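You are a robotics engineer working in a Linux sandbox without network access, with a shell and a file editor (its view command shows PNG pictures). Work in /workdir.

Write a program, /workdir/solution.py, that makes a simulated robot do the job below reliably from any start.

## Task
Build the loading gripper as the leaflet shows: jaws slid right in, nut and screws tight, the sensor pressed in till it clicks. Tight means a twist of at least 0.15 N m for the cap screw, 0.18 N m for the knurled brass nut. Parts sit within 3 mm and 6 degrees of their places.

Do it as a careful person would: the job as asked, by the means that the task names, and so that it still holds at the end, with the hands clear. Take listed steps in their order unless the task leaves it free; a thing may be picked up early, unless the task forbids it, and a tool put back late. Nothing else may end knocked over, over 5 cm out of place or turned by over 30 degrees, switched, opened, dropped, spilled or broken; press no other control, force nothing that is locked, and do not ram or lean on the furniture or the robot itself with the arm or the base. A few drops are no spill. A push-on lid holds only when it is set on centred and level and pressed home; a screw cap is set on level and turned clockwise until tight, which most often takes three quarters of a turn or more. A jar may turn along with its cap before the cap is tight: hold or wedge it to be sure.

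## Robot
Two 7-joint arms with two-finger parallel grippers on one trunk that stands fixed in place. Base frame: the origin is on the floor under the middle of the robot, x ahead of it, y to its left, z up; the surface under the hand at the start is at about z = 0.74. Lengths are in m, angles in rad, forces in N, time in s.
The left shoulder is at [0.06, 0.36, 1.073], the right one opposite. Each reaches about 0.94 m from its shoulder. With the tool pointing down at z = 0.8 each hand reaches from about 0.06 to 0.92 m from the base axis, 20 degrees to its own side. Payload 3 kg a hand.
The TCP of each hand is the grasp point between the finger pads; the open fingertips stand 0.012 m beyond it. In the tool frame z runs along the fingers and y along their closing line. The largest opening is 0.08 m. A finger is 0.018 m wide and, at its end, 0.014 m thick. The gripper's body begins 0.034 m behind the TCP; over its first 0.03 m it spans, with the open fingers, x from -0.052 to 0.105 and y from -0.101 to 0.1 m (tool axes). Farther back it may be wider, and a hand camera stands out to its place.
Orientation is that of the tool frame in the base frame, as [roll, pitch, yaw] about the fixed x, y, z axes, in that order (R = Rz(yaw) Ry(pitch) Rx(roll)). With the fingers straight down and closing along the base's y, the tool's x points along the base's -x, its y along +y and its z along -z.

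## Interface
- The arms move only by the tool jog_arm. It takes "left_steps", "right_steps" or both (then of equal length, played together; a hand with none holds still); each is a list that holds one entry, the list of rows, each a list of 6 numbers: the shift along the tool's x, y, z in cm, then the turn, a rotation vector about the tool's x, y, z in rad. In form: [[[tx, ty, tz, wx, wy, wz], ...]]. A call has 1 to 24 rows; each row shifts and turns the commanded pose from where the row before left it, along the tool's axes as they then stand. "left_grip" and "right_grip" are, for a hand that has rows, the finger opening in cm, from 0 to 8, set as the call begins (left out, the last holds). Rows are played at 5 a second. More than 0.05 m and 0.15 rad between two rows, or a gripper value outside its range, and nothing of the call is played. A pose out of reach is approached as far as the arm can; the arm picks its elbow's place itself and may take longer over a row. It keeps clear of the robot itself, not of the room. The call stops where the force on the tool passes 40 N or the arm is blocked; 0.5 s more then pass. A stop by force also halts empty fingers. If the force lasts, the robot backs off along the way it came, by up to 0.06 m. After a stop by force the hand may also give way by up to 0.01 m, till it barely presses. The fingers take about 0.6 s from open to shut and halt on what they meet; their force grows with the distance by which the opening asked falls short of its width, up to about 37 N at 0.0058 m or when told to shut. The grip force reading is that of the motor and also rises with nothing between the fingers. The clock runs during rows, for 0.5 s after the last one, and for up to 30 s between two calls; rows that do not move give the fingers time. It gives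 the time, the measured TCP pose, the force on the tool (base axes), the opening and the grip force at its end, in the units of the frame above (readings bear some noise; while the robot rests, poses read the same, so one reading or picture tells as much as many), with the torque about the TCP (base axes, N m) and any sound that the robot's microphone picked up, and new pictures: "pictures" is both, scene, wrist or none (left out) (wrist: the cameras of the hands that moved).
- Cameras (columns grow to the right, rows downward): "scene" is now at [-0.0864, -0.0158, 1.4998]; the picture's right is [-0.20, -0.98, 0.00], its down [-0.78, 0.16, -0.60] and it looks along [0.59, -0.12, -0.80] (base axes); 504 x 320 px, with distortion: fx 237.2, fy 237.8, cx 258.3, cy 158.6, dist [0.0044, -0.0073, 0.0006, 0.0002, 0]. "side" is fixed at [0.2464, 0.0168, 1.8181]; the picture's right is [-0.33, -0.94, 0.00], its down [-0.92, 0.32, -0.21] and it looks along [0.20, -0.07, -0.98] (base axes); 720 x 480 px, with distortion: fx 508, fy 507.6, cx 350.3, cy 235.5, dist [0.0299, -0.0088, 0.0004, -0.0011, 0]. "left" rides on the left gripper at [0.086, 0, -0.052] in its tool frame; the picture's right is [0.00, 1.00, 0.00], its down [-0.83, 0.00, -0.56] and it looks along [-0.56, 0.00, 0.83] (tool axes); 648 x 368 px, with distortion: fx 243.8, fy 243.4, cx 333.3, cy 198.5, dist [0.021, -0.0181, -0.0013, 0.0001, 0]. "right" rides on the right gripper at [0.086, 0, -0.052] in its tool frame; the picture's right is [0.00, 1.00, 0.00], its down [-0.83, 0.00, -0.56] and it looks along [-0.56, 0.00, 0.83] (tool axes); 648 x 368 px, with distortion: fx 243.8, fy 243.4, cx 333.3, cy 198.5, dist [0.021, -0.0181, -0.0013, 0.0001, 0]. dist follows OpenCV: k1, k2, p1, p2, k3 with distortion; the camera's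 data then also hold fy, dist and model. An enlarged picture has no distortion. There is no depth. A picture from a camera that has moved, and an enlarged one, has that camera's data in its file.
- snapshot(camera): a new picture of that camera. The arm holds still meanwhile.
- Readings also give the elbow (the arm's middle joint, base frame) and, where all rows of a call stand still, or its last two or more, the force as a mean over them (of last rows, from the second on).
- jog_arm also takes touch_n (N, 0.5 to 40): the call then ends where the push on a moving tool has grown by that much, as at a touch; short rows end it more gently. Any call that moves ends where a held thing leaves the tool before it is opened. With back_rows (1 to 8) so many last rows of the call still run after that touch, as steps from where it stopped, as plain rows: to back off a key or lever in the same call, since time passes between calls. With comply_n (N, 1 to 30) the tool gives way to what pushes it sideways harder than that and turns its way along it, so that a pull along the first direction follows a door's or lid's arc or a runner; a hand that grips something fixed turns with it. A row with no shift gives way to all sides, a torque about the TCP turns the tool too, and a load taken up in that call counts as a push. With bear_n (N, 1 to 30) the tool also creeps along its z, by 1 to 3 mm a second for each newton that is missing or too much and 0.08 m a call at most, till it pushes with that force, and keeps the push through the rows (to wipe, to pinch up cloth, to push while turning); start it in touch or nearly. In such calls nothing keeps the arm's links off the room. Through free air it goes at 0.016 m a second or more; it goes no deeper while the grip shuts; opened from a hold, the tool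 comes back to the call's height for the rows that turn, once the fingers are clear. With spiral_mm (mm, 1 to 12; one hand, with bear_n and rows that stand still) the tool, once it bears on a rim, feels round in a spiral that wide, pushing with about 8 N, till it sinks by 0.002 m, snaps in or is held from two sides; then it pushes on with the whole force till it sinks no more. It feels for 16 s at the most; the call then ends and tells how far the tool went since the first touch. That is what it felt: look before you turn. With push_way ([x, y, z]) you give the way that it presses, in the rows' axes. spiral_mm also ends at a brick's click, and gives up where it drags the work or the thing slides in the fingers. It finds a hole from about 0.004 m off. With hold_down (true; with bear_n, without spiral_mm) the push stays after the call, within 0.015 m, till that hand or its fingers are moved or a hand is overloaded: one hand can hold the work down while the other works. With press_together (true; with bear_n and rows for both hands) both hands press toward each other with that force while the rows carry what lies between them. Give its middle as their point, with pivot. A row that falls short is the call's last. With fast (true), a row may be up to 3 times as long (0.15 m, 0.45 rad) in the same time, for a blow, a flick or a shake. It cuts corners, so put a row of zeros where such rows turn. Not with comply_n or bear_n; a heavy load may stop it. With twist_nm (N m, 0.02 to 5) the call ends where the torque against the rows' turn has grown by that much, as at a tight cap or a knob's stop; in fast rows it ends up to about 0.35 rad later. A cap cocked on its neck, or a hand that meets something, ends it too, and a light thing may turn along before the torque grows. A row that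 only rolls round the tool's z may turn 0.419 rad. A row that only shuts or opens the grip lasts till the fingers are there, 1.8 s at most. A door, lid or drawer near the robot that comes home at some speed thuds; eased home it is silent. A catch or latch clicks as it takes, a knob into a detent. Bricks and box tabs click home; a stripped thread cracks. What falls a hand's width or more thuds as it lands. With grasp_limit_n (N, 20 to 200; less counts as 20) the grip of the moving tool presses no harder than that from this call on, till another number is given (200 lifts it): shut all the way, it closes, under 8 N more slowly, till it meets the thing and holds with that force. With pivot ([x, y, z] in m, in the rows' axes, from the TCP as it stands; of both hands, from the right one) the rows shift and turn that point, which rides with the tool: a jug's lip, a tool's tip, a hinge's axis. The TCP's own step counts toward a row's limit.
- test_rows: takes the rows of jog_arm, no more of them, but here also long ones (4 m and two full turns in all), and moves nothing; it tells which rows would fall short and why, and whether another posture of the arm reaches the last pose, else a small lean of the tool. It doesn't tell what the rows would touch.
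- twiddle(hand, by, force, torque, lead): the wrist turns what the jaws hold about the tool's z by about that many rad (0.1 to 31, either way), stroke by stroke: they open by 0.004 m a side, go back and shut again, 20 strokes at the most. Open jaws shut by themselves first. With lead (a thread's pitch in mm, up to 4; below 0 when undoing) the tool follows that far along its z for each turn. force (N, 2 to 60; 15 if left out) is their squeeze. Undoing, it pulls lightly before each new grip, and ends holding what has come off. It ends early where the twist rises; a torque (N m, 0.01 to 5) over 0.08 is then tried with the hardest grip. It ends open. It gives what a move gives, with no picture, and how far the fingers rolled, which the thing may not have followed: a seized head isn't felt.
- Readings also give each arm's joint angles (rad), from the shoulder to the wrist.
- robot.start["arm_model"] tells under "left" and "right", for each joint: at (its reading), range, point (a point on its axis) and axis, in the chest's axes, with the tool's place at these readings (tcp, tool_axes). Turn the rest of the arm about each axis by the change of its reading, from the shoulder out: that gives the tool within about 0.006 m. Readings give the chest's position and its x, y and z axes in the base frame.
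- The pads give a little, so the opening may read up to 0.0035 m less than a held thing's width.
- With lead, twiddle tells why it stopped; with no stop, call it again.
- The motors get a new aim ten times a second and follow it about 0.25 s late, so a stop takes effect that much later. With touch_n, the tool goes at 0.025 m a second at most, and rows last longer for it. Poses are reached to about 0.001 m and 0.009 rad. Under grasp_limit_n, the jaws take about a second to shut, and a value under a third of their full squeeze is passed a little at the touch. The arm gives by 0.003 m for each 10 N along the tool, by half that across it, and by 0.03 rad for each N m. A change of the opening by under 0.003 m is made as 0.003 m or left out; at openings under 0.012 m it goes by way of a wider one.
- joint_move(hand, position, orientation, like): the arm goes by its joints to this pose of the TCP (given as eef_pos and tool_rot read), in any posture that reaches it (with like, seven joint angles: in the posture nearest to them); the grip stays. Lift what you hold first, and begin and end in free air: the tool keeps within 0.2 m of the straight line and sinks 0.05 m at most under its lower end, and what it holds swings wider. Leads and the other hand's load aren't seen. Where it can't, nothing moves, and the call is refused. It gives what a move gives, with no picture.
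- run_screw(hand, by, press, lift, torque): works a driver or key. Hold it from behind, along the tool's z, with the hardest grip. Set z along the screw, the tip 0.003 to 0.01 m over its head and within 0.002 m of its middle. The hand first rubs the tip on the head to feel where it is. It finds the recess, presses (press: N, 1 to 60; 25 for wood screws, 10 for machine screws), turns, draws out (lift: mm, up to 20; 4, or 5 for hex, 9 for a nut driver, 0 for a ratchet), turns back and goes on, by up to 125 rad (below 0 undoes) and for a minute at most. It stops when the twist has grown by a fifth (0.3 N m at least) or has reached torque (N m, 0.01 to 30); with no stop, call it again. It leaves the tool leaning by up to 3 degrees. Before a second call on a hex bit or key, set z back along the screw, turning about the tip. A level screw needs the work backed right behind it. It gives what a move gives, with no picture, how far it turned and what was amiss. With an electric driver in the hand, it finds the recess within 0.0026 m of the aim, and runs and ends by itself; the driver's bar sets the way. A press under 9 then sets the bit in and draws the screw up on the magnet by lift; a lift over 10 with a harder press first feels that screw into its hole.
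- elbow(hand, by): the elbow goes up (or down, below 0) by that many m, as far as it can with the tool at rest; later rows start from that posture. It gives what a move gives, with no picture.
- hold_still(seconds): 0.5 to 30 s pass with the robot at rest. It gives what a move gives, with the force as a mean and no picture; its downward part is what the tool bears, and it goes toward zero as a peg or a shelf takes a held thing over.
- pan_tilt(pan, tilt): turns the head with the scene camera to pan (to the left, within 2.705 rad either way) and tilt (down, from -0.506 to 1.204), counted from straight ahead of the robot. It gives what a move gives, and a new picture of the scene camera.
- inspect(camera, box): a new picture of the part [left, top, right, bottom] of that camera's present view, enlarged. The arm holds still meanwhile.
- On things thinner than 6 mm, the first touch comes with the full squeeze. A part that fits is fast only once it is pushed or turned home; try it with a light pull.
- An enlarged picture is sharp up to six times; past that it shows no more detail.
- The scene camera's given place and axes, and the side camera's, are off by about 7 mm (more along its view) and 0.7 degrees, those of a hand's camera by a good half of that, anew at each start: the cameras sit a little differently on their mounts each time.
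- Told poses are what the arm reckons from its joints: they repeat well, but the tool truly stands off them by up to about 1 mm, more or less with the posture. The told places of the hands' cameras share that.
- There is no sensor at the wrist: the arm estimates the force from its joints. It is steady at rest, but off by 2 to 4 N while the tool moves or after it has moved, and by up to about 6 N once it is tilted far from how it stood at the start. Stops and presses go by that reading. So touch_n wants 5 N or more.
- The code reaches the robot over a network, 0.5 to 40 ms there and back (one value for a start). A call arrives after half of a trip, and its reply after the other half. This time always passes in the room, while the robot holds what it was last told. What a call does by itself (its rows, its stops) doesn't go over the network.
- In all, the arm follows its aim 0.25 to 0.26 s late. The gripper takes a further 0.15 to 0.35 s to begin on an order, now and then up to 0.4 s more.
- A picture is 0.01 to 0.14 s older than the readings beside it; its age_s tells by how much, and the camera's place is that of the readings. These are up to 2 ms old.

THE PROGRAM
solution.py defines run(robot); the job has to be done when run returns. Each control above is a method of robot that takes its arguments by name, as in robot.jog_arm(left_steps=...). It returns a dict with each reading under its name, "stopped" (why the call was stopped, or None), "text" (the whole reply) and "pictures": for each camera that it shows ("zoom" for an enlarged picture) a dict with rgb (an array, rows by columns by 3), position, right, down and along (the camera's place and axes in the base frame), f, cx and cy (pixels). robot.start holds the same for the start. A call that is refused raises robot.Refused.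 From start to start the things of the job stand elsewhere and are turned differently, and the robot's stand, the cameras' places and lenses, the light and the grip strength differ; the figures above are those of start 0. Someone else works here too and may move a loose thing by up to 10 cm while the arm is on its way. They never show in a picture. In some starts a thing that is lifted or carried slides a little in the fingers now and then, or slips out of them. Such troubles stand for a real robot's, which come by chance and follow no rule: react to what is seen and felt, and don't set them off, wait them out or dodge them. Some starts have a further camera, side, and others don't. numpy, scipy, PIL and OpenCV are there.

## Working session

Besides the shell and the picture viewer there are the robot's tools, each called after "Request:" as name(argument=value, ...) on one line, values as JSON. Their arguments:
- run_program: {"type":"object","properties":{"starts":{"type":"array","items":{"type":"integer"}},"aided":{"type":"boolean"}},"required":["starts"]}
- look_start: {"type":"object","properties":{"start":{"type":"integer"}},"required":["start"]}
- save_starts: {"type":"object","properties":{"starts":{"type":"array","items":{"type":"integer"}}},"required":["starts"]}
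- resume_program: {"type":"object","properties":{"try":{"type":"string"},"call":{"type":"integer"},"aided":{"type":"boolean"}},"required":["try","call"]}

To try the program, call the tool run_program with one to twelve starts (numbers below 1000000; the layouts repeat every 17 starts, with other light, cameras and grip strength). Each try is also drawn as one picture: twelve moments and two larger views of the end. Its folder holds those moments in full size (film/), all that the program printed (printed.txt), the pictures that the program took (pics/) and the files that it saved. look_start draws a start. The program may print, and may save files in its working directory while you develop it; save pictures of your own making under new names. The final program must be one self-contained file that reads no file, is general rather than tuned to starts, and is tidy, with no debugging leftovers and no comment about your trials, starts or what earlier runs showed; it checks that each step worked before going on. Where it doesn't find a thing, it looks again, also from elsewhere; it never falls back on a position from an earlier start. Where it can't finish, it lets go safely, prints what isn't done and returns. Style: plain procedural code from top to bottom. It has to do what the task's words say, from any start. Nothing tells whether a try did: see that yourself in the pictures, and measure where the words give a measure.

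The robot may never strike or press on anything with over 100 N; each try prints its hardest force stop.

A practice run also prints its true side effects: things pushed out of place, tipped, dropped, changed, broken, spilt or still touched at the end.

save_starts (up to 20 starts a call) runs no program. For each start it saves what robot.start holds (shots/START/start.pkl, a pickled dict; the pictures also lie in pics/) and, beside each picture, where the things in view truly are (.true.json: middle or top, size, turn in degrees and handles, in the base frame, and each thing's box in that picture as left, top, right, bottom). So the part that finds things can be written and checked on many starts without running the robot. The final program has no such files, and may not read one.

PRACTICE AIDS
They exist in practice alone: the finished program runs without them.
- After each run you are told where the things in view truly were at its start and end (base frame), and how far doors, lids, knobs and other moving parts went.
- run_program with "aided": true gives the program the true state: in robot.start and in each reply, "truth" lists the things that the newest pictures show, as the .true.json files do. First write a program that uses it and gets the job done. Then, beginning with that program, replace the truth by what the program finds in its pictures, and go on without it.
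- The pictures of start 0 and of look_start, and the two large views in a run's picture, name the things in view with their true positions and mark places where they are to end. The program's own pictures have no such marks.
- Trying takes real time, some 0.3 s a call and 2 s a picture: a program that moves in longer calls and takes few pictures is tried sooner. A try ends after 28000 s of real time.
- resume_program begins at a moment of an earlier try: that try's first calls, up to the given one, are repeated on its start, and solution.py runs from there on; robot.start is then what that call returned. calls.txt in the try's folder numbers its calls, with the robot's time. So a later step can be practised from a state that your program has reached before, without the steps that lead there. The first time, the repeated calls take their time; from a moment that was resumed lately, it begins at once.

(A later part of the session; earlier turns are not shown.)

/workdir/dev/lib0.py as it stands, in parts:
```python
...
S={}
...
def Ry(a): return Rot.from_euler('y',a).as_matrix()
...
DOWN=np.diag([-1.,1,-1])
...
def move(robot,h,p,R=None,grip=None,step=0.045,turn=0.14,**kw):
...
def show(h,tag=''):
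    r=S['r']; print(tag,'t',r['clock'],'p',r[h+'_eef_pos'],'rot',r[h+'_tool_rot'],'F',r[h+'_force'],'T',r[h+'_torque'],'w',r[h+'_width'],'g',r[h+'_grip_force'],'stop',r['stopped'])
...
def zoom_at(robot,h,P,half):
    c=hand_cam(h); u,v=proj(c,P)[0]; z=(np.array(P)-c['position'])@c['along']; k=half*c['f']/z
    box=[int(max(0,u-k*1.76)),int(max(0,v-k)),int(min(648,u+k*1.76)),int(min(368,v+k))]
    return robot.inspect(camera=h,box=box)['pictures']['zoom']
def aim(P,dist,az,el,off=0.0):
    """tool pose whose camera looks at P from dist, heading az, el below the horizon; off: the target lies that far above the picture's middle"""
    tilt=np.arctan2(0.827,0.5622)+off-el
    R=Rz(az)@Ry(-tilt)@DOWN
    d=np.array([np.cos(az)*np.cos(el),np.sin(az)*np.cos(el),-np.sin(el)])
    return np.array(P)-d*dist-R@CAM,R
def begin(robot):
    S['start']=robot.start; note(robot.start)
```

Request:
run_program(starts=[0])

```text
start 0: the program ran to its end; ended at 6 s after 5 calls; force stops 0; side effects: none; picture: runs/003_start0/film.png
truly, at the start (base frame, m): base jaw middle [0.61, 0.056, 0.757], turned 103.0 degrees; gripper finger middle [0.346, 0.01, 0.765], turned -73.0 degrees; base jaw middle [0.527, 0.054, 0.757], turned 45.0 degrees; gripper finger middle [0.441, 0.242, 0.765], turned -120.0 degrees; base jaw middle [0.513, 0.163, 0.757], turned -36.0 degrees; gripper finger middle [0.522, 0.292, 0.765], turned -138.0 degrees; bronze ring middle [0.522, -0.184, 0.752], turned 47.0 degrees; blue buffer middle [0.384, 0.171, 0.747], turned -87.0 degrees; pusher star middle [0.42, -0.188, 0.747], turned -148.0 degrees; cap screw middle [0.588, -0.203, 0.745], turned 140.0 degrees; cap screw middle [0.414, -0.303, 0.745], turned 37.0 degrees;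 cap screw middle [0.562, -0.339, 0.745], turned 153.0 degrees; knurled brass nut middle [0.442, -0.463, 0.746], turned 117.0 degrees; green sensor middle [0.565, -0.5, 0.749], turned 10.0 degrees; cross-handled hex key middle [0.652, -0.345, 0.798], turned -83.0 degrees; screw rack middle [0.51, -0.34, 0.754], turned -90.0 degrees
truly, at the end (base frame, m): base jaw middle [0.61, 0.056, 0.757], turned 103.0 degrees; gripper finger middle [0.346, 0.01, 0.765], turned -73.0 degrees; base jaw middle [0.527, 0.054, 0.757], turned 45.0 degrees; gripper finger middle [0.441, 0.242, 0.765], turned -120.0 degrees; base jaw middle [0.513, 0.163, 0.757], turned -36.0 degrees; gripper finger middle [0.522, 0.292, 0.765], turned -138.0 degrees; bronze ring middle [0.522, -0.184, 0.752], turned 47.0 degrees; blue buffer middle [0.384, 0.171, 0.747], turned -87.0 degrees; pusher star middle [0.42, -0.188, 0.747], turned -148.0 degrees; cap screw middle [0.588, -0.203, 0.745], turned 140.0 degrees; cap screw middle [0.414, -0.303, 0.745], turned 37.0 degrees; cap screw middle [0.562, -0.339, 0.745], turned 153.0 degrees; knurled brass nut middle [0.442, -0.463, 0.746], turned 117.0 degrees; green sensor middle [0.565, -0.5, 0.749], turned 10.0 degrees; leaflet middle [0.834, -0.066, 0.873], turned -86.0 degrees; cross-handled hex key middle [0.652, -0.345, 0.798], turned -83.0 degrees
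 t 4.6 p [0.5795, -0.0811, 1.0796] rot [3.141, 0.0, -3.142] F [-0.1, -0.6, -0.3] T [0.03, -0.02, -0.18] w 0.0801 g 0.0 stop None
 t 6.5 p [0.6206, -0.0786, 1.0304] rot [3.141, 0.347, -3.138] F [-1.3, -0.9, -0.6] T [-0.05, -0.23, 0.01] w 0.0801 g 0.1 stop None
```

```bash
cd /workdir; ls runs/003_start0/pics; python3 -c "
import cv2,numpy as np
cv2.imwrite('v/a.png',np.hstack([cv2.imread('runs/003_start0/pics/003_right.png'),cv2.imread('runs/003_start0/pics/005_right.png')]))"
```

```text
000_left.json
000_left.png
000_right.json
000_right.png
000_scene.json
000_scene.png
000_side.json
000_side.png
003_right.json
003_right.png
006_right.json
006_right.png[ WARN:0@0.015] global loadsave.cpp:275 findDecoder imread_('runs/003_start0/pics/005_right.png'): can't open/read file: check file path/integrity
Traceback (most recent call last):
  File "<string>", line 3, in <module>
    cv2.imwrite('v/a.png',np.hstack([cv2.imread('runs/003_start0/pics/003_right.png'),cv2.imread('runs/003_start0/pics/005_right.png')]))
                          ~~~~~~~~~^^^^^^^^^^^^^^^^^^^^^^^^^^^^^^^^^^^^^^^^^^^^^^^^^^^^^^^^^^^^^^^^^^^^^^^^^^^^^^^^^^^^^^^^^^^^^^^^^^^^^
ValueError: all the input arrays must have same number of dimensions, but the array at index 0 has 3 dimension(s) and the array at index 1 has 1 dimension(s)
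```

View /workdir/v/a.png

```text
The path /workdir/v/a.png does not exist. Please provide a valid path.
```

```bash
cd /workdir; cat > dev/mont.py <<'E'
#!/usr/bin/env python3
import sys,cv2,numpy as np,os
# mont.py cols width files...
cols=int(sys.argv[1]);W=int(sys.argv[2]);fs=sys.argv[3:]
ims=[]
for f in fs:
    im=cv2.imread(f); im=cv2.resize(im,(W,int(round(im.shape[0]*W/im.shape[1]))),interpolation=cv2.INTER_AREA if W<im.shape[1] else cv2.INTER_CUBIC)
    cv2.putText(im,os.path.basename(f)[:-4],(3,12),0,0.4,(0,255,255),1); ims.append(im)
H=max(i.shape[0] for i in ims)
ims=[cv2.copyMakeBorder(i,0,H-i.shape[0],0,0,0) for i in ims]
while len(ims)%cols: ims.append(np.zeros_like(ims[0]))
cv2.imwrite('/workdir/v/a.png',np.vstack([np.hstack(ims[i:i+cols]) for i in range(0,len(ims),cols)]))
E
chmod +x dev/mont.py; dev/mont.py 2 648 runs/003_start0/pics/003_right.png runs/003_start0/pics/006_right.png; cat runs/003_start0/calls.txt
```

```text
1 1.9 s jog_arm
2 4.6 s jog_arm
3 4.6 s snapshot
4 6.5 s jog_arm
5 6.5 s snapshot
```

View /workdir/v/a.png

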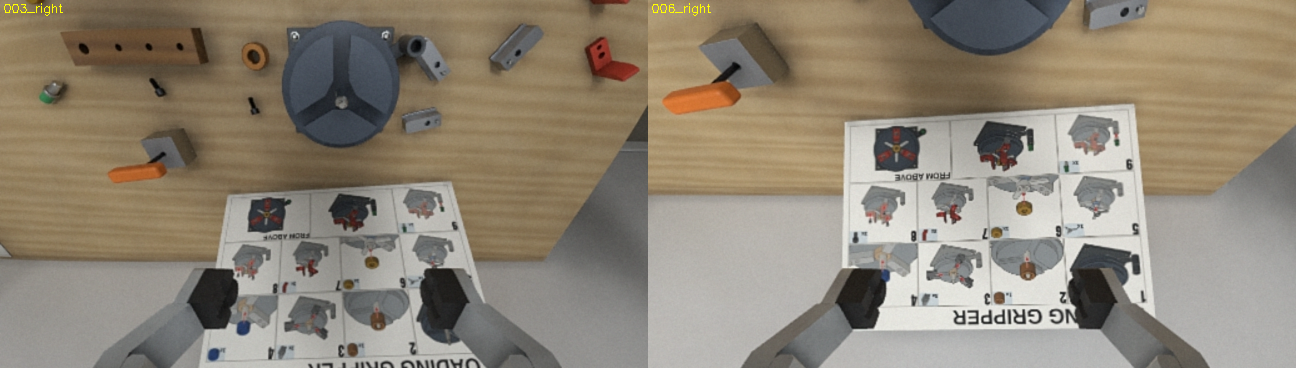

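```bash
cd /workdir; cat > dev/e1.py <<'E'
def run(robot):
    begin(robot)
    move(robot,'left',[0.6,0.45,1.08])
    h='right'
    move(robot,h,[0.62,-0.08,1.08],Ry(-0.5)@DOWN)
    show(h)
    r=robot.snapshot(camera=h)
    for y0 in (20,95,170):
        for x0 in (190,290,390):
            r=robot.inspect(camera=h,box=[x0,y0,x0+140,y0+80])
E
cat dev/lib0.py dev/e1.py > solution.py
```

```text
(no output)
```

Request:
run_program(starts=[0])

```text
start 0: the program ran to its end; ended at 4 s after 12 calls; force stops 0; side effects: none; picture: runs/004_start0/film.png
truly, at the start (base frame, m): base jaw middle [0.61, 0.056, 0.757], turned 103.0 degrees; gripper finger middle [0.346, 0.01, 0.765], turned -73.0 degrees; base jaw middle [0.527, 0.054, 0.757], turned 45.0 degrees; gripper finger middle [0.441, 0.242, 0.765], turned -120.0 degrees; base jaw middle [0.513, 0.163, 0.757], turned -36.0 degrees; gripper finger middle [0.522, 0.292, 0.765], turned -138.0 degrees; bronze ring middle [0.522, -0.184, 0.752], turned 47.0 degrees; blue buffer middle [0.384, 0.171, 0.747], turned -87.0 degrees; pusher star middle [0.42, -0.188, 0.747], turned -148.0 degrees; cap screw middle [0.588, -0.203, 0.745], turned 140.0 degrees; cap screw middle [0.414, -0.303, 0.745], turned 37.0 degrees; cap screw middle [0.562, -0.339, 0.745], turned 153.0 degrees; knurled brass nut middle [0.442, -0.463, 0.746], turned 117.0 degrees; green sensor middle [0.565, -0.5, 0.749], turned 10.0 degrees; cross-handled hex key middle [0.652, -0.345, 0.798], turned -83.0 degrees; screw rack middle [0.51, -0.34, 0.754], turned -90.0 degrees
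truly, at the end (base frame, m): base jaw middle [0.61, 0.056, 0.757], turned 103.0 degrees; gripper finger middle [0.346, 0.01, 0.765], turned -73.0 degrees; base jaw middle [0.527, 0.054, 0.757], turned 45.0 degrees; gripper finger middle [0.441, 0.242, 0.765], turned -120.0 degrees; base jaw middle [0.513, 0.163, 0.757], turned -36.0 degrees; gripper finger middle [0.522, 0.292, 0.765], turned -138.0 degrees; bronze ring middle [0.522, -0.184, 0.752], turned 47.0 degrees; blue buffer middle [0.384, 0.171, 0.747], turned -87.0 degrees; pusher star middle [0.42, -0.188, 0.747], turned -148.0 degrees; cap screw middle [0.588, -0.203, 0.745], turned 140.0 degrees; cap screw middle [0.414, -0.303, 0.745], turned 37.0 degrees; cap screw middle [0.562, -0.339, 0.745], turned 153.0 degrees; knurled brass nut middle [0.442, -0.463, 0.746], turned 117.0 degrees; green sensor middle [0.565, -0.5, 0.749], turned 10.0 degrees; leaflet middle [0.834, -0.066, 0.873], turned -86.0 degrees; cross-handled hex key middle [0.652, -0.345, 0.798], turned -83.0 degrees
 t 3.9 p [0.6192, -0.0797, 1.0799] rot [-3.138, 0.492, 3.141] F [1.1, -1.5, -0.5] T [-0.12, -0.02, 0.13] w 0.0801 g 0.2 stop None
```

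```bash
cd /workdir; python3 - <<'E'
import cv2,glob,json,numpy as np
fs=sorted(glob.glob('runs/004_start0/pics/*zoom.png'))
Z=4.6
can=np.zeros((int(368*Z),int(648*Z),3),np.uint8)
for f in fs:
    j=json.load(open(f[:-3]+'json')); im=cv2.imread(f)
    s=243.8*Z/j['f']
    M=np.array([[s,0,333.3*Z-j['cx']*s],[0,s,198.5*Z-j['cy']*s]])
    w=cv2.warpAffine(im,M,can.shape[1::-1],flags=cv2.INTER_CUBIC); m=cv2.warpAffine(np.ones(im.shape[:2],np.uint8)*255,M,can.shape[1::-1])>254
    can[m]=w[m]
c=can[int(20*Z):int(250*Z),int(190*Z):int(530*Z)][::-1,::-1]
cv2.imwrite('v/leaf.png',c);print(c.shape)
E
```

```text
(1058, 1565, 3)
```

View /workdir/v/leaf.png

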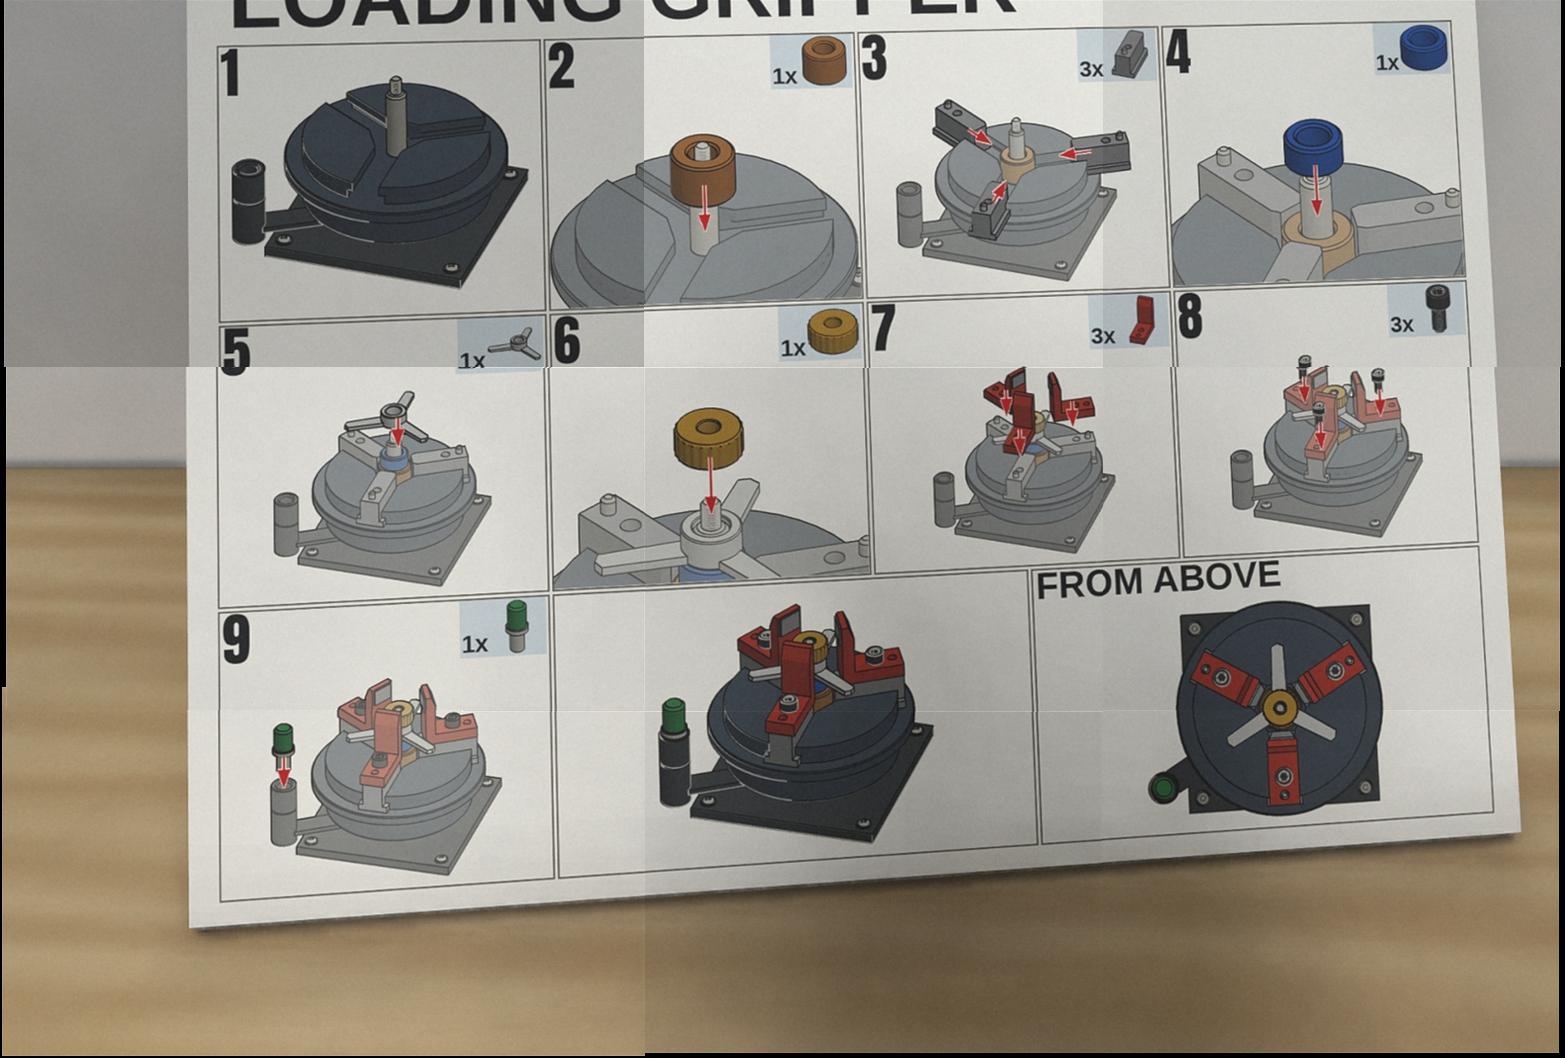

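```bash
cd /workdir; python3 - <<'E'
import json,glob,collections
allsz=collections.defaultdict(set)
T={}
for i in range(17):
    th={}
    for f in glob.glob(f'shots/{i}/pics/*.true.json'):
        for t in json.load(open(f))['things']:
            th[(t['name'],tuple(t['centre']))]=t
            allsz[t['name']].add((tuple(t['size']),t['tilt'],tuple(t['foot_top_z']),tuple(k for k in t if k not in ('name','centre','size','yaw','tilt','foot_top_z','box'))))
    T[i]=th
for k,v in allsz.items(): print(k,len(v),sorted(v)[:5])
for i in range(17):
    print(i,' | '.join(f"{t['name'].split()[-1][:4]} {t['centre'][0]:.2f},{t['centre'][1]:.2f},{t['yaw']:.0f}" for k,t in sorted(T[i].items()) if t['name'] in ('base jaw','gripper finger','bronze ring','blue buffer','pusher star','cap screw','knurled brass nut','green sensor','cross-handled hex key','screw rack','leaflet')))
E
```

```text
base jaw 1 [((0.052, 0.026, 0.034), 0, (0.74, 0.774), ())]
gripper finger 1 [((0.047, 0.022, 0.05), 0, (0.74, 0.79), ())]
bronze ring 1 [((0.032, 0.032, 0.024), 0, (0.74, 0.764), ())]
blue buffer 1 [((0.026, 0.026, 0.014), 0, (0.74, 0.754), ())]
pusher star 1 [((0.081, 0.072, 0.013), 0, (0.74, 0.753), ())]
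cap screw 3 [((0.013, 0.013, 0.025), 0, (0.751, 0.776), ()), ((0.013, 0.013, 0.025), 78, (0.737, 0.754), ()), ((0.013, 0.013, 0.025), 79, (0.735, 0.756), ())]
knurled brass nut 1 [((0.027, 0.027, 0.012), 0, (0.74, 0.752), ())]
green sensor 2 [((0.019, 0.019, 0.046), 0, (0.748, 0.794), ()), ((0.019, 0.019, 0.046), 94, (0.737, 0.762), ())]
cross-handled hex key 1 [((0.072, 0.018, 0.105), 0, (0.746, 0.851), ())]
screw rack 1 [((0.17, 0.04, 0.028), 0, (0.74, 0.768), ())]
key stand 1 [((0.05, 0.05, 0.04), 0, (0.74, 0.78), ())]
0 jaw 0.51,0.16,-36 | jaw 0.53,0.05,45 | jaw 0.61,0.06,103 | buff 0.38,0.17,-87 | ring 0.52,-0.18,47 | scre 0.41,-0.30,37 | scre 0.56,-0.34,153 | scre 0.59,-0.20,140 | key 0.65,-0.34,-83 | sens 0.56,-0.50,10 | fing 0.35,0.01,-73 | fing 0.44,0.24,-120 | fing 0.52,0.29,-138 | nut 0.44,-0.46,117 | star 0.42,-0.19,-148 | rack 0.51,-0.34,-90
1 jaw 0.53,0.31,8 | jaw 0.54,0.16,-8 | jaw 0.63,0.21,20 | buff 0.30,0.09,153 | ring 0.53,0.23,86 | scre 0.36,-0.39,150 | scre 0.38,-0.20,-62 | scre 0.52,-0.23,42 | key 0.58,-0.17,-83 | sens 0.51,-0.46,54 | fing 0.38,-0.06,-38 | fing 0.42,0.19,-171 | fing 0.42,0.12,-130 | nut 0.35,-0.26,121 | star 0.47,-0.13,3 | rack 0.46,-0.29,-90
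2 jaw 0.43,0.17,-25 | jaw 0.44,0.10,-15 | jaw 0.55,0.27,-43 | buff 0.53,0.12,102 | ring 0.29,0.07,-139 | scre 0.38,-0.05,-105 | scre 0.39,-0.12,19 | scre 0.57,-0.28,99 | key 0.63,-0.25,-115 | sens 0.46,-0.35,-90 | fing 0.32,0.26,126 | fing 0.42,0.29,-16 | fing 0.64,0.12,-172 | nut 0.41,-0.39,74 | star 0.33,-0.28,58 | rack 0.46,-0.29,-90
3 jaw 0.56,0.26,139 | jaw 0.64,0.18,-14 | jaw 0.71,0.46,-78 | buff 0.70,0.21,62 | ring 0.59,0.43,11 | scre 0.61,-0.04,132 | scre 0.65,-0.18,-136 | scre 0.71,-0.10,-106 | key 0.73,-0.18,-107 | sens 0.67,-0.28,-92 | fing 0.48,0.41,161 | fing 0.48,0.21,-114 | fing 0.71,0.38,-167 | nut 0.50,-0.29,-168 | star 0.46,0.10,0 | rack 0.56,-0.19,-90
4 jaw 0.38,0.07,-88 | jaw 0.44,0.18,35 | jaw 0.53,0.11,159 | buff 0.45,0.10,119 | ring 0.34,-0.04,-17 | scre 0.38,-0.33,145 | scre 0.41,-0.27,176 | scre 0.45,-0.26,-163 | key 0.60,-0.25,-67 | sens 0.59,-0.38,-63 | fing 0.51,0.30,8 | fing 0.59,0.28,43 | fing 0.65,0.04,8 | nut 0.51,-0.48,-153 | star 0.44,-0.16,49 | rack 0.51,-0.34,-90
5 jaw 0.48,0.37,-144 | jaw 0.52,0.15,-11 | jaw 0.56,0.23,167 | buff 0.61,0.06,1 | ring 0.42,0.14,-71 | scre 0.40,-0.40,25 | scre 0.50,-0.16,126 | scre 0.61,-0.14,55 | key 0.58,-0.31,-83 | sens 0.53,-0.45,-61 | fing 0.39,0.34,172 | fing 0.56,0.33,-109 | fing 0.60,0.12,-161 | nut 0.29,-0.23,130 | star 0.41,-0.13,26
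6 jaw 0.34,0.26,112 | jaw 0.40,0.43,88 | jaw 0.63,0.23,115 | buff 0.38,-0.04,-143 | ring 0.49,-0.09,-116 | scre 0.46,-0.21,120 | scre 0.58,-0.13,10 | scre 0.62,-0.29,-46 | key 0.69,-0.19,-98 | sens 0.72,-0.29,15 | fing 0.59,-0.06,-29 | fing 0.62,0.31,-178 | fing 0.66,0.15,169 | nut 0.41,-0.25,2 | star 0.41,-0.32,169 | rack 0.51,-0.24,-90
7 jaw 0.53,0.30,83 | jaw 0.66,0.34,-134 | jaw 0.78,0.15,-39 | buff 0.81,0.23,-144 | ring 0.46,0.17,-116 | scre 0.50,-0.13,141 | scre 0.61,-0.15,66 | scre 0.66,-0.12,105 | key 0.80,-0.15,-79 | sens 0.55,-0.31,123 | fing 0.63,0.25,-164 | fing 0.64,0.14,-9 | fing 0.77,0.36,120 | nut 0.49,-0.34,8 | star 0.49,0.09,107 | rack 0.53,-0.16,-106
8 jaw 0.63,0.26,-42 | jaw 0.72,0.33,149 | jaw 0.81,0.44,122 | buff 0.72,0.50,-33 | ring 0.72,0.27,-158 | scre 0.54,-0.12,-88 | scre 0.63,-0.17,103 | scre 0.76,-0.17,-175 | key 0.84,-0.20,-81 | sens 0.69,-0.17,69 | fing 0.54,0.43,-135 | fing 0.60,0.34,97 | fing 0.61,0.08,-167 | nut 0.65,-0.37,-25 | star 0.67,-0.04,-90 | rack 0.54,-0.14,-88
9 jaw 0.50,-0.04,-41 | jaw 0.54,0.26,-98 | jaw 0.71,0.06,-142 | buff 0.42,-0.05,64 | ring 0.40,0.03,-139 | scre 0.39,-0.23,141 | scre 0.46,-0.17,-169 | scre 0.48,-0.24,177 | key 0.63,-0.37,-83 | sens 0.52,-0.45,159 | fing 0.56,0.14,-158 | fing 0.64,0.13,154 | fing 0.68,0.20,0 | nut 0.50,-0.51,-154 | star 0.66,-0.22,-155 | rack 0.56,-0.34,-90
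10 jaw 0.41,0.23,-14 | jaw 0.55,0.24,180 | jaw 0.58,0.12,106 | buff 0.33,0.15,20 | ring 0.30,0.06,31 | scre 0.34,0.00,157 | scre 0.36,-0.27,178 | scre 0.47,-0.16,-79 | key 0.64,-0.23,-80 | sens 0.45,-0.32,161 | fing 0.45,0.35,141 | fing 0.47,0.13,-101 | fing 0.66,0.39,123 | nut 0.36,-0.18,-123 | star 0.34,-0.07,-35 | rack 0.48,-0.18,-79
11 jaw 0.39,0.01,-101 | jaw 0.41,0.21,-85 | jaw 0.41,0.29,-89 | buff 0.47,0.22,9 | ring 0.43,0.39,-77 | scre 0.31,-0.21,40 | scre 0.40,-0.25,179 | scre 0.55,-0.21,154 | key 0.59,-0.29,-55 | sens 0.46,-0.42,-147 | fing 0.35,0.27,-56 | fing 0.54,0.30,31 | fing 0.55,0.10,25 | nut 0.36,-0.35,75 | star 0.33,0.14,88
12 jaw 0.52,0.22,-50 | jaw 0.66,0.21,179 | jaw 0.72,0.27,60 | buff 0.41,0.07,129 | ring 0.43,0.26,-57 | scre 0.41,-0.10,154 | scre 0.50,-0.20,-101 | scre 0.61,-0.17,-157 | key 0.68,-0.28,-91 | sens 0.68,-0.36,-57 | fing 0.42,0.18,-96 | fing 0.59,0.31,-111 | fing 0.68,0.13,75 | nut 0.44,-0.19,155 | star 0.59,0.13,-104
13 jaw 0.44,0.40,-90 | jaw 0.49,0.19,93 | jaw 0.55,0.16,64 | buff 0.46,0.05,100 | ring 0.36,0.12,-122 | scre 0.42,-0.24,151 | scre 0.59,-0.09,-169 | scre 0.66,-0.20,-133 | key 0.67,-0.10,-54 | sens 0.50,-0.40,74 | fing 0.51,-0.09,-157 | fing 0.68,0.29,-157 | fing 0.77,0.38,-27 | nut 0.42,-0.19,44 | star 0.37,-0.10,147
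14 jaw 0.64,0.34,-52 | jaw 0.68,0.24,152 | jaw 0.75,0.34,-51 | buff 0.44,0.26,5 | ring 0.55,0.22,-79 | scre 0.41,-0.10,151 | scre 0.49,-0.10,-129 | scre 0.60,-0.07,-140 | key 0.71,-0.10,-57 | sens 0.67,-0.31,35 | fing 0.45,0.09,-141 | fing 0.70,0.12,79 | fing 0.72,0.18,-2 | nut 0.46,-0.20,48 | star 0.45,-0.00,31 | rack 0.56,-0.19,-90
15 jaw 0.39,0.29,155 | jaw 0.45,0.46,-10 | jaw 0.57,0.26,-153 | buff 0.52,0.32,-17 | ring 0.67,0.26,127 | scre 0.40,-0.17,160 | scre 0.56,-0.23,175 | scre 0.64,-0.13,-139 | key 0.66,-0.22,-75 | sens 0.55,-0.37,-162 | fing 0.49,0.18,138 | fing 0.61,0.14,-32 | fing 0.68,0.12,97 | nut 0.40,-0.28,-59 | star 0.42,0.07,145
16 jaw 0.41,0.19,-170 | jaw 0.46,0.29,178 | jaw 0.48,0.37,82 | buff 0.47,0.10,62 | ring 0.48,0.16,74 | scre 0.48,-0.11,-79 | scre 0.50,-0.29,135 | scre 0.56,-0.16,-105 | key 0.64,-0.15,-114 | sens 0.65,-0.35,154 | fing 0.38,0.41,119 | fing 0.56,0.31,-55 | fing 0.71,0.32,16 | nut 0.48,-0.39,89 | star 0.38,-0.05,157
```

```bash
cd /workdir; python3 - <<'E'
import json,glob,collections
for i in range(17):
    th={}
    for f in glob.glob(f'shots/{i}/pics/*.true.json'):
        for t in json.load(open(f))['things']:
            th[(t['name'],tuple(t['centre']))]=t
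    print(i,[(t['name'][:5],t['tilt'],t['centre'][2]) for t in th.values() if t['name'] in('cap screw','green sensor')], [(t['name'],t['centre'],t['yaw']) for t in th.values() if t['name'] in('key stand','screw rack')])
E
python3 -c "
import cv2,numpy as np
ims=[cv2.resize(cv2.imread(f'shots/{i}/pics/000_side.png'),(480,320),interpolation=cv2.INTER_AREA) for i in range(6,17)]
ims.append(np.zeros_like(ims[0]))
cv2.imwrite(f'v/a.png',np.vstack([np.hstack(ims[j*3:j*3+3]) for j in range(4)]))
"
```

```text
0 [('cap s', 79, 0.745), ('cap s', 79, 0.745), ('cap s', 79, 0.745), ('green', 94, 0.749)] [('screw rack', [0.51, -0.34, 0.754], -90.0)]
1 [('cap s', 79, 0.745), ('cap s', 78, 0.746), ('cap s', 79, 0.745), ('green', 94, 0.749)] [('screw rack', [0.46, -0.29, 0.754], -90.0)]
2 [('cap s', 79, 0.745), ('cap s', 79, 0.745), ('cap s', 79, 0.745), ('green', 0, 0.771)] [('screw rack', [0.46, -0.29, 0.754], -90.0)]
3 [('cap s', 79, 0.745), ('cap s', 79, 0.745), ('cap s', 79, 0.745), ('green', 94, 0.749)] [('screw rack', [0.56, -0.19, 0.754], -90.0)]
4 [('cap s', 79, 0.745), ('cap s', 79, 0.745), ('cap s', 79, 0.745), ('green', 94, 0.749)] [('screw rack', [0.51, -0.34, 0.754], -90.0)]
5 [('cap s', 79, 0.745), ('cap s', 79, 0.745), ('cap s', 79, 0.745), ('green', 94, 0.749)] [('key stand', [0.579, -0.313, 0.76], -83.0)]
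6 [('cap s', 79, 0.745), ('cap s', 79, 0.745), ('cap s', 79, 0.745), ('green', 94, 0.749)] [('screw rack', [0.51, -0.24, 0.754], -90.0)]
7 [('cap s', 79, 0.745), ('cap s', 79, 0.745), ('cap s', 79, 0.745), ('green', 94, 0.749)] [('screw rack', [0.527, -0.159, 0.754], -106.0)]
8 [('cap s', 79, 0.745), ('cap s', 0, 0.763), ('cap s', 79, 0.745), ('green', 94, 0.749)] [('screw rack', [0.544, -0.143, 0.754], -88.0)]
9 [('cap s', 79, 0.745), ('cap s', 79, 0.745), ('cap s', 79, 0.745), ('green', 94, 0.749)] [('screw rack', [0.56, -0.34, 0.754], -90.0)]
10 [('cap s', 79, 0.745), ('cap s', 0, 0.763), ('cap s', 78, 0.746), ('green', 94, 0.749)] [('screw rack', [0.479, -0.182, 0.754], -79.0)]
11 [('cap s', 79, 0.745), ('cap s', 79, 0.745), ('cap s', 79, 0.745), ('green', 94, 0.749)] [('key stand', [0.594, -0.295, 0.76], -55.0)]
12 [('cap s', 78, 0.746), ('cap s', 79, 0.745), ('cap s', 79, 0.745), ('green', 94, 0.749)] [('key stand', [0.677, -0.276, 0.76], -91.0)]
13 [('cap s', 79, 0.745), ('cap s', 79, 0.745), ('cap s', 79, 0.745), ('green', 94, 0.749)] [('key stand', [0.67, -0.096, 0.76], -54.0)]
14 [('cap s', 79, 0.745), ('cap s', 79, 0.745), ('cap s', 79, 0.745), ('green', 94, 0.749)] [('screw rack', [0.56, -0.19, 0.754], -90.0)]
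15 [('cap s', 79, 0.745), ('cap s', 79, 0.745), ('cap s', 78, 0.746), ('green', 94, 0.749)] [('key stand', [0.659, -0.22, 0.76], -75.0)]
16 [('cap s', 79, 0.745), ('cap s', 0, 0.763), ('cap s', 79, 0.745), ('green', 94, 0.749)] [('key stand', [0.639, -0.154, 0.76], -114.0)]
```

View /workdir/v/a.png

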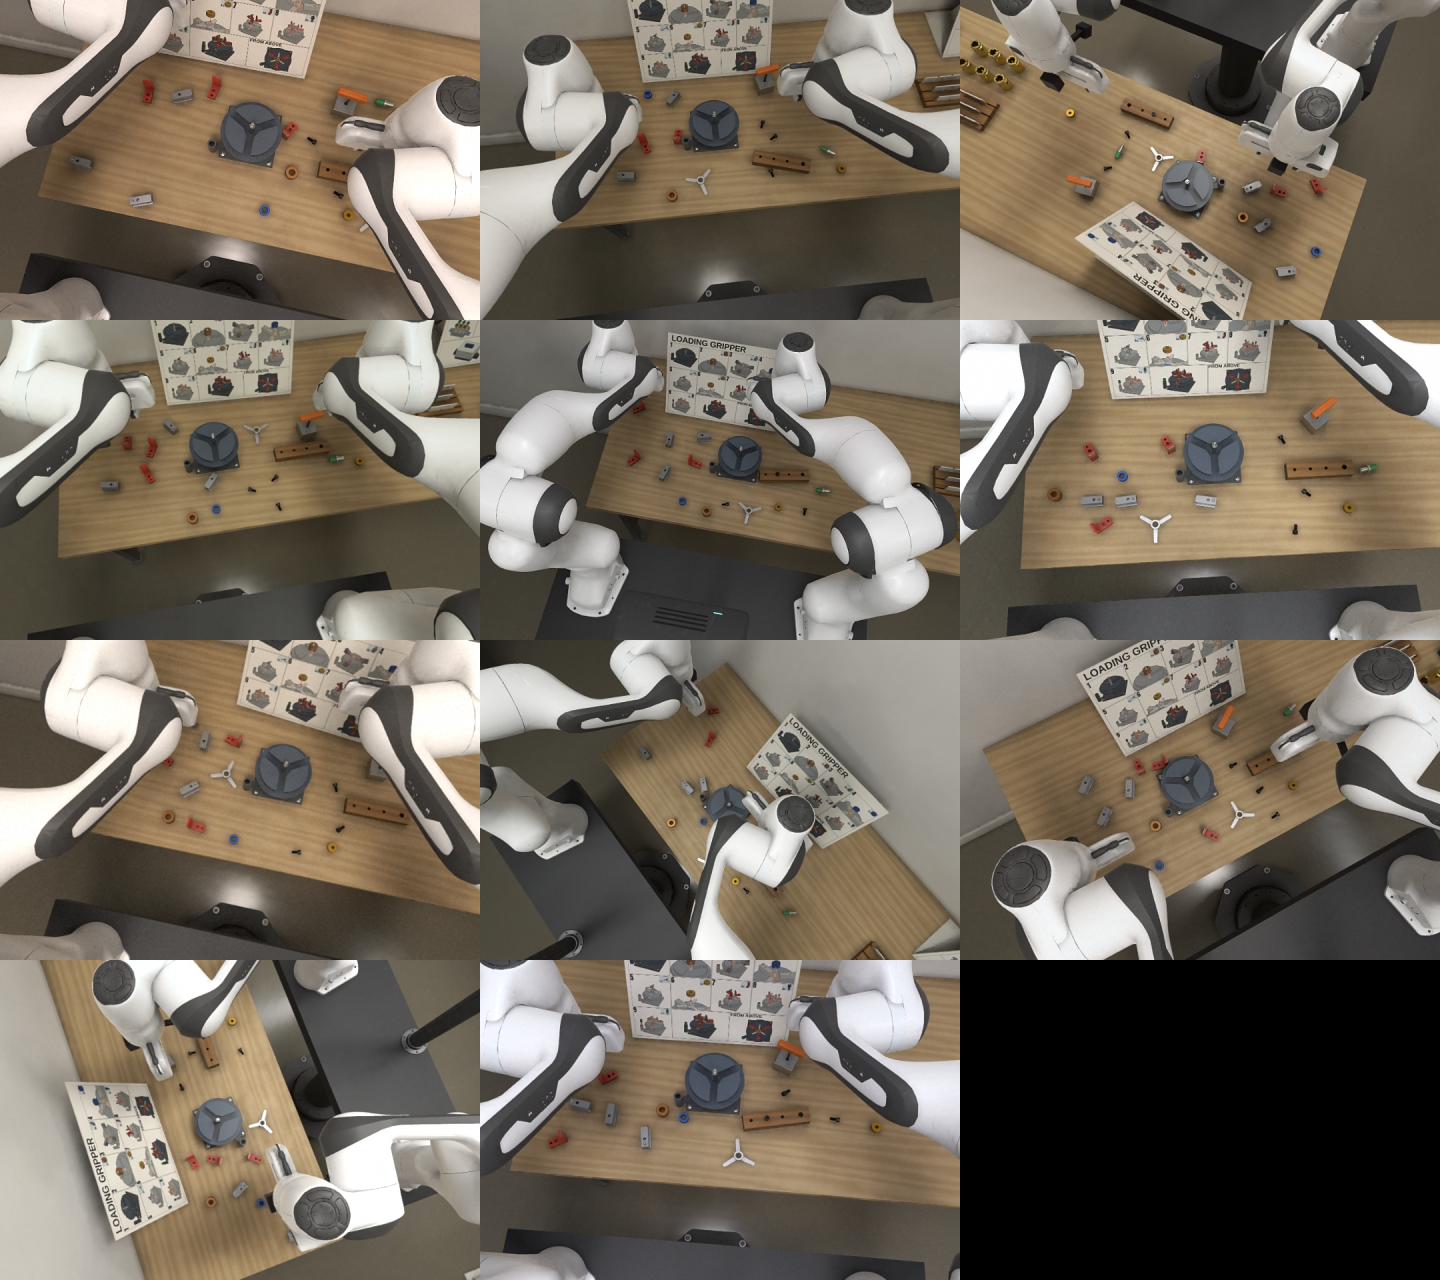

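```bash
cd /workdir; cat > dev/e1.py <<'E'
def look(robot,h,P,dist,az,el,half,off=0.25):
    p,R=aim(P,dist,np.radians(az),np.radians(el),-off)
    move(robot,h,p,R); move(robot,h,p,R)
    z=zoom_at(robot,h,P,half); print(h,P,az,el,S['r'][h+'_eef_pos'],round(z['f']))
def run(robot):
    begin(robot)
    move(robot,'left',[0.5,0.45,1.08])
    B=[0.56,-0.075,0.80]
    h='right'
    look(robot,h,B,0.28,0,85,0.10,0)
    look(robot,h,B,0.25,0,40,0.08,0.1)
    look(robot,h,B,0.25,0,15,0.07,0.1)
    look(robot,h,B,0.25,60,15,0.07,0.1)
    look(robot,h,B,0.25,60,45,0.08,0.1)
    look(robot,h,[0.652,-0.345,0.80],0.25,0,30,0.07,0.1)
    look(robot,h,[0.562,-0.339,0.745],0.22,0,80,0.025,0.1)
    look(robot,h,[0.51,-0.34,0.768],0.22,0,85,0.055,0.1)
    look(robot,h,[0.565,-0.5,0.749],0.22,0,80,0.03,0.1)
    look(robot,h,[0.442,-0.463,0.746],0.22,0,55,0.025,0.1)
    look(robot,h,[0.42,-0.188,0.747],0.22,0,55,0.04,0.1)
    look(robot,h,[0.522,-0.184,0.752],0.22,0,55,0.025,0.1)
    move(robot,h,[0.5,-0.45,1.05],DOWN)
    h='left'
    look(robot,h,[0.513,0.163,0.757],0.22,0,85,0.035,0.1)
    look(robot,h,[0.513,0.163,0.757],0.22,-36,35,0.035,0.1)
    look(robot,h,[0.513,0.163,0.757],0.22,54,35,0.035,0.1)
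    look(robot,h,[0.441,0.242,0.765],0.22,0,85,0.035,0.1)
    look(robot,h,[0.441,0.242,0.765],0.22,-30,35,0.035,0.1)
    look(robot,h,[0.441,0.242,0.765],0.22,60,35,0.035,0.1)
    look(robot,h,[0.384,0.171,0.747],0.22,0,55,0.025,0.1)
E
cat dev/lib0.py dev/e1.py > solution.py
```

```text
(no output)
```

Request:
run_program(starts=[0])

```text
start 0: the program ran to its end; ended at 53 s after 59 calls; force stops 0; side effects: none; picture: runs/005_start0/film.png
truly, at the start (base frame, m): base jaw middle [0.61, 0.056, 0.757], turned 103.0 degrees; gripper finger middle [0.346, 0.01, 0.765], turned -73.0 degrees; base jaw middle [0.527, 0.054, 0.757], turned 45.0 degrees; gripper finger middle [0.441, 0.242, 0.765], turned -120.0 degrees; base jaw middle [0.513, 0.163, 0.757], turned -36.0 degrees; gripper finger middle [0.522, 0.292, 0.765], turned -138.0 degrees; bronze ring middle [0.522, -0.184, 0.752], turned 47.0 degrees; blue buffer middle [0.384, 0.171, 0.747], turned -87.0 degrees; pusher star middle [0.42, -0.188, 0.747], turned -148.0 degrees; cap screw middle [0.588, -0.203, 0.745], turned 140.0 degrees; cap screw middle [0.414, -0.303, 0.745], turned 37.0 degrees; cap screw middle [0.562, -0.339, 0.745], turned 153.0 degrees; knurled brass nut middle [0.442, -0.463, 0.746], turned 117.0 degrees; green sensor middle [0.565, -0.5, 0.749], turned 10.0 degrees; cross-handled hex key middle [0.652, -0.345, 0.798], turned -83.0 degrees; screw rack middle [0.51, -0.34, 0.754], turned -90.0 degrees
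truly, at the end (base frame, m): base jaw middle [0.61, 0.056, 0.757], turned 103.0 degrees; gripper finger middle [0.346, 0.01, 0.765], turned -73.0 degrees; base jaw middle [0.527, 0.054, 0.757], turned 45.0 degrees; gripper finger middle [0.441, 0.242, 0.765], turned -120.0 degrees; base jaw middle [0.513, 0.163, 0.757], turned -36.0 degrees; gripper finger middle [0.522, 0.292, 0.765], turned -138.0 degrees; bronze ring middle [0.522, -0.184, 0.752], turned 47.0 degrees; blue buffer middle [0.384, 0.171, 0.747], turned -87.0 degrees; pusher star middle [0.42, -0.188, 0.747], turned -148.0 degrees; cap screw middle [0.588, -0.203, 0.745], turned 140.0 degrees; cap screw middle [0.414, -0.303, 0.745], turned 37.0 degrees; cap screw middle [0.562, -0.339, 0.745], turned 153.0 degrees; knurled brass nut middle [0.442, -0.463, 0.746], turned 117.0 degrees; green sensor middle [0.565, -0.5, 0.749], turned 10.0 degrees; screw rack middle [0.51, -0.34, 0.754], turned -90.0 degrees; cross-handled hex key middle [0.652, -0.345, 0.798], turned -83.0 degrees
right [0.56, -0.075, 0.8] 0 85 [0.5854, -0.075, 0.9914] 517
right [0.56, -0.075, 0.8] 0 40 [0.4623, -0.0742, 0.925] 577
right [0.56, -0.075, 0.8] 0 15 [0.4185, -0.0746, 0.8708] 655
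right [0.56, -0.075, 0.8] 60 15 [0.49, -0.1974, 0.8705] 655
right [0.56, -0.075, 0.8] 60 45 [0.5051, -0.1703, 0.9059] 563
right [0.652, -0.345, 0.8] 0 30 [0.5333, -0.3451, 0.9043] 658
right [0.562, -0.339, 0.745] 0 80 [0.5332, -0.3459, 0.9017] 1524
right [0.51, -0.34, 0.768] 0 85 [0.5316, -0.3465, 0.8996] 505
right [0.565, -0.5, 0.749] 0 80 [0.5314, -0.3497, 0.8976] 1246
right [0.442, -0.463, 0.746] 0 55 [0.5122, -0.366, 0.892] 880
right [0.42, -0.188, 0.747] 0 55 [0.4978, -0.3511, 0.8866] 988
right [0.522, -0.184, 0.752] 0 55 [0.4956, -0.3444, 0.8837] 1471
left [0.513, 0.163, 0.757] 0 85 [0.535, 0.162, 0.8848] 1155
left [0.513, 0.163, 0.757] -36 35 [0.4453, 0.2115, 0.8549] 1147
left [0.513, 0.163, 0.757] 54 35 [0.4636, 0.095, 0.8553] 1155
left [0.441, 0.242, 0.765] 0 85 [0.4628, 0.241, 0.8923] 1155
left [0.441, 0.242, 0.765] -30 35 [0.3682, 0.2837, 0.8634] 1147
left [0.441, 0.242, 0.765] 60 35 [0.3998, 0.1696, 0.863] 1147
left [0.384, 0.171, 0.747] 0 55 [0.3402, 0.1709, 0.8682] 1613
```

```bash
cd /workdir; ls runs/005_start0/pics/*zoom.png | xargs -n1 basename | tr '\n' ' '; f=($(ls runs/005_start0/pics/*zoom.png)); dev/mont.py 2 648 ${f[@]:0:6}
```

```text
004_zoom.png 008_zoom.png 011_zoom.png 015_zoom.png 018_zoom.png 022_zoom.png 025_zoom.png 028_zoom.png 032_zoom.png 035_zoom.png 038_zoom.png 041_zoom.png 046_zoom.png 050_zoom.png 053_zoom.png 057_zoom.png 060_zoom.png 064_zoom.png 067_zoom.png 
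```

View /workdir/v/a.png

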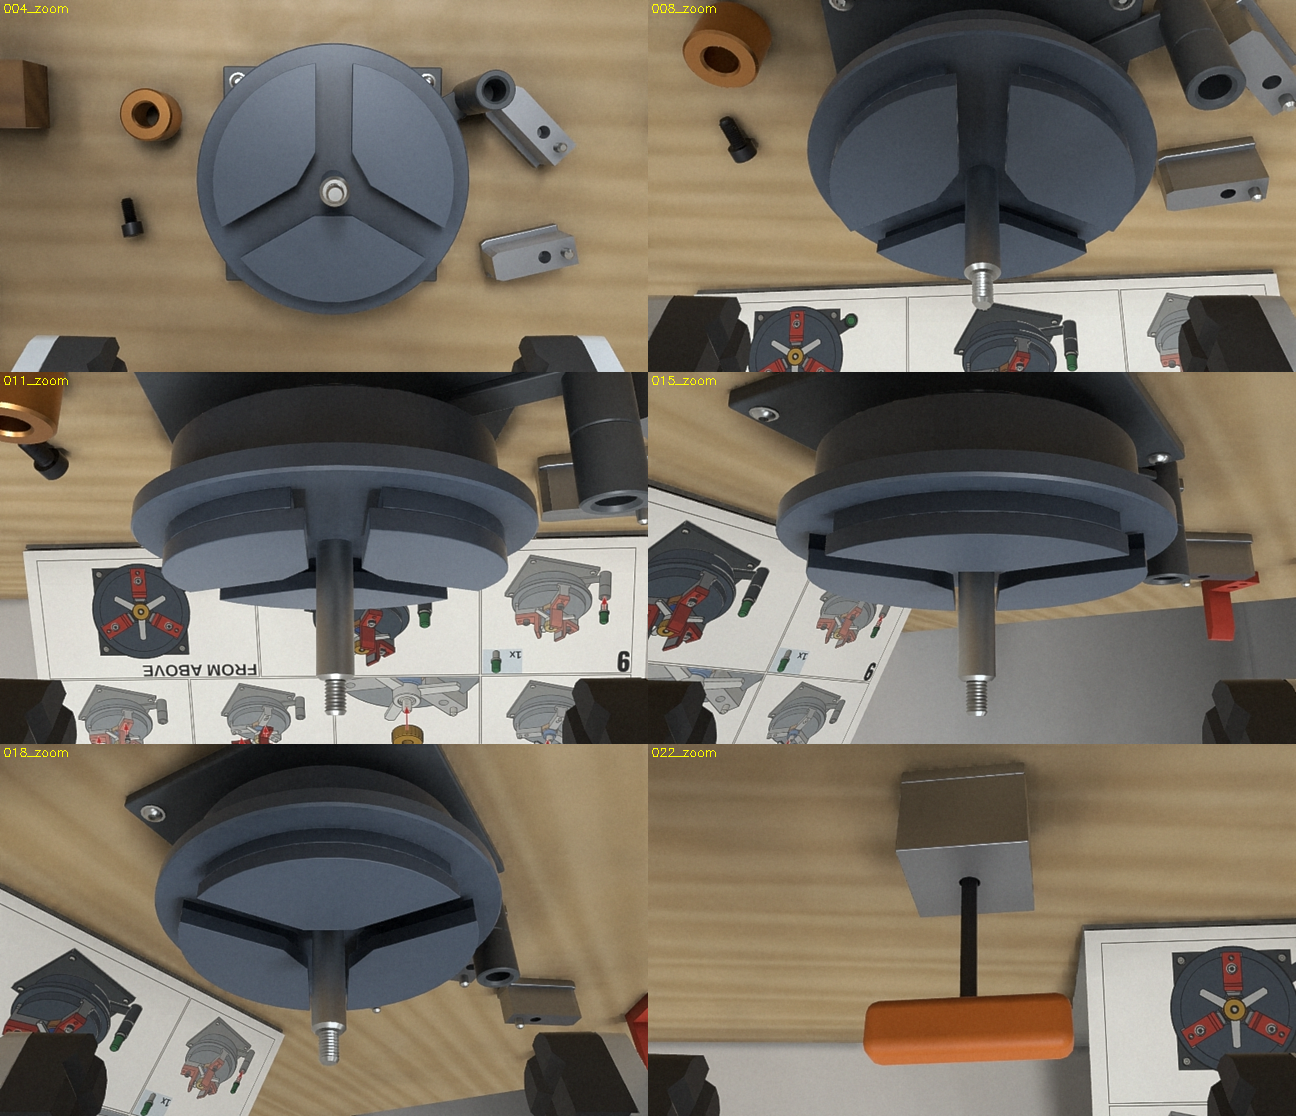

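```bash
cd /workdir; f=($(ls runs/005_start0/pics/*zoom.png)); dev/mont.py 3 520 ${f[6]} ${f[7]} ${f[@]:12:7}; cat runs/005_start0/calls.txt | sed -n 18,40p
```

```text
18 19.1 s jog_arm
19 19.1 s inspect
20 19.9 s jog_arm
21 20.6 s jog_arm
22 20.6 s inspect
23 21.3 s jog_arm
24 22.0 s jog_arm
25 22.0 s inspect
26 22.8 s jog_arm
27 23.5 s jog_arm
28 23.5 s inspect
29 24.2 s jog_arm
30 24.9 s jog_arm
31 24.9 s inspect
32 25.6 s jog_arm
33 26.3 s jog_arm
34 26.4 s inspect
35 27.1 s jog_arm
36 27.8 s jog_arm
37 27.8 s inspect
38 28.5 s jog_arm
39 31.4 s jog_arm
40 32.8 s jog_arm
```

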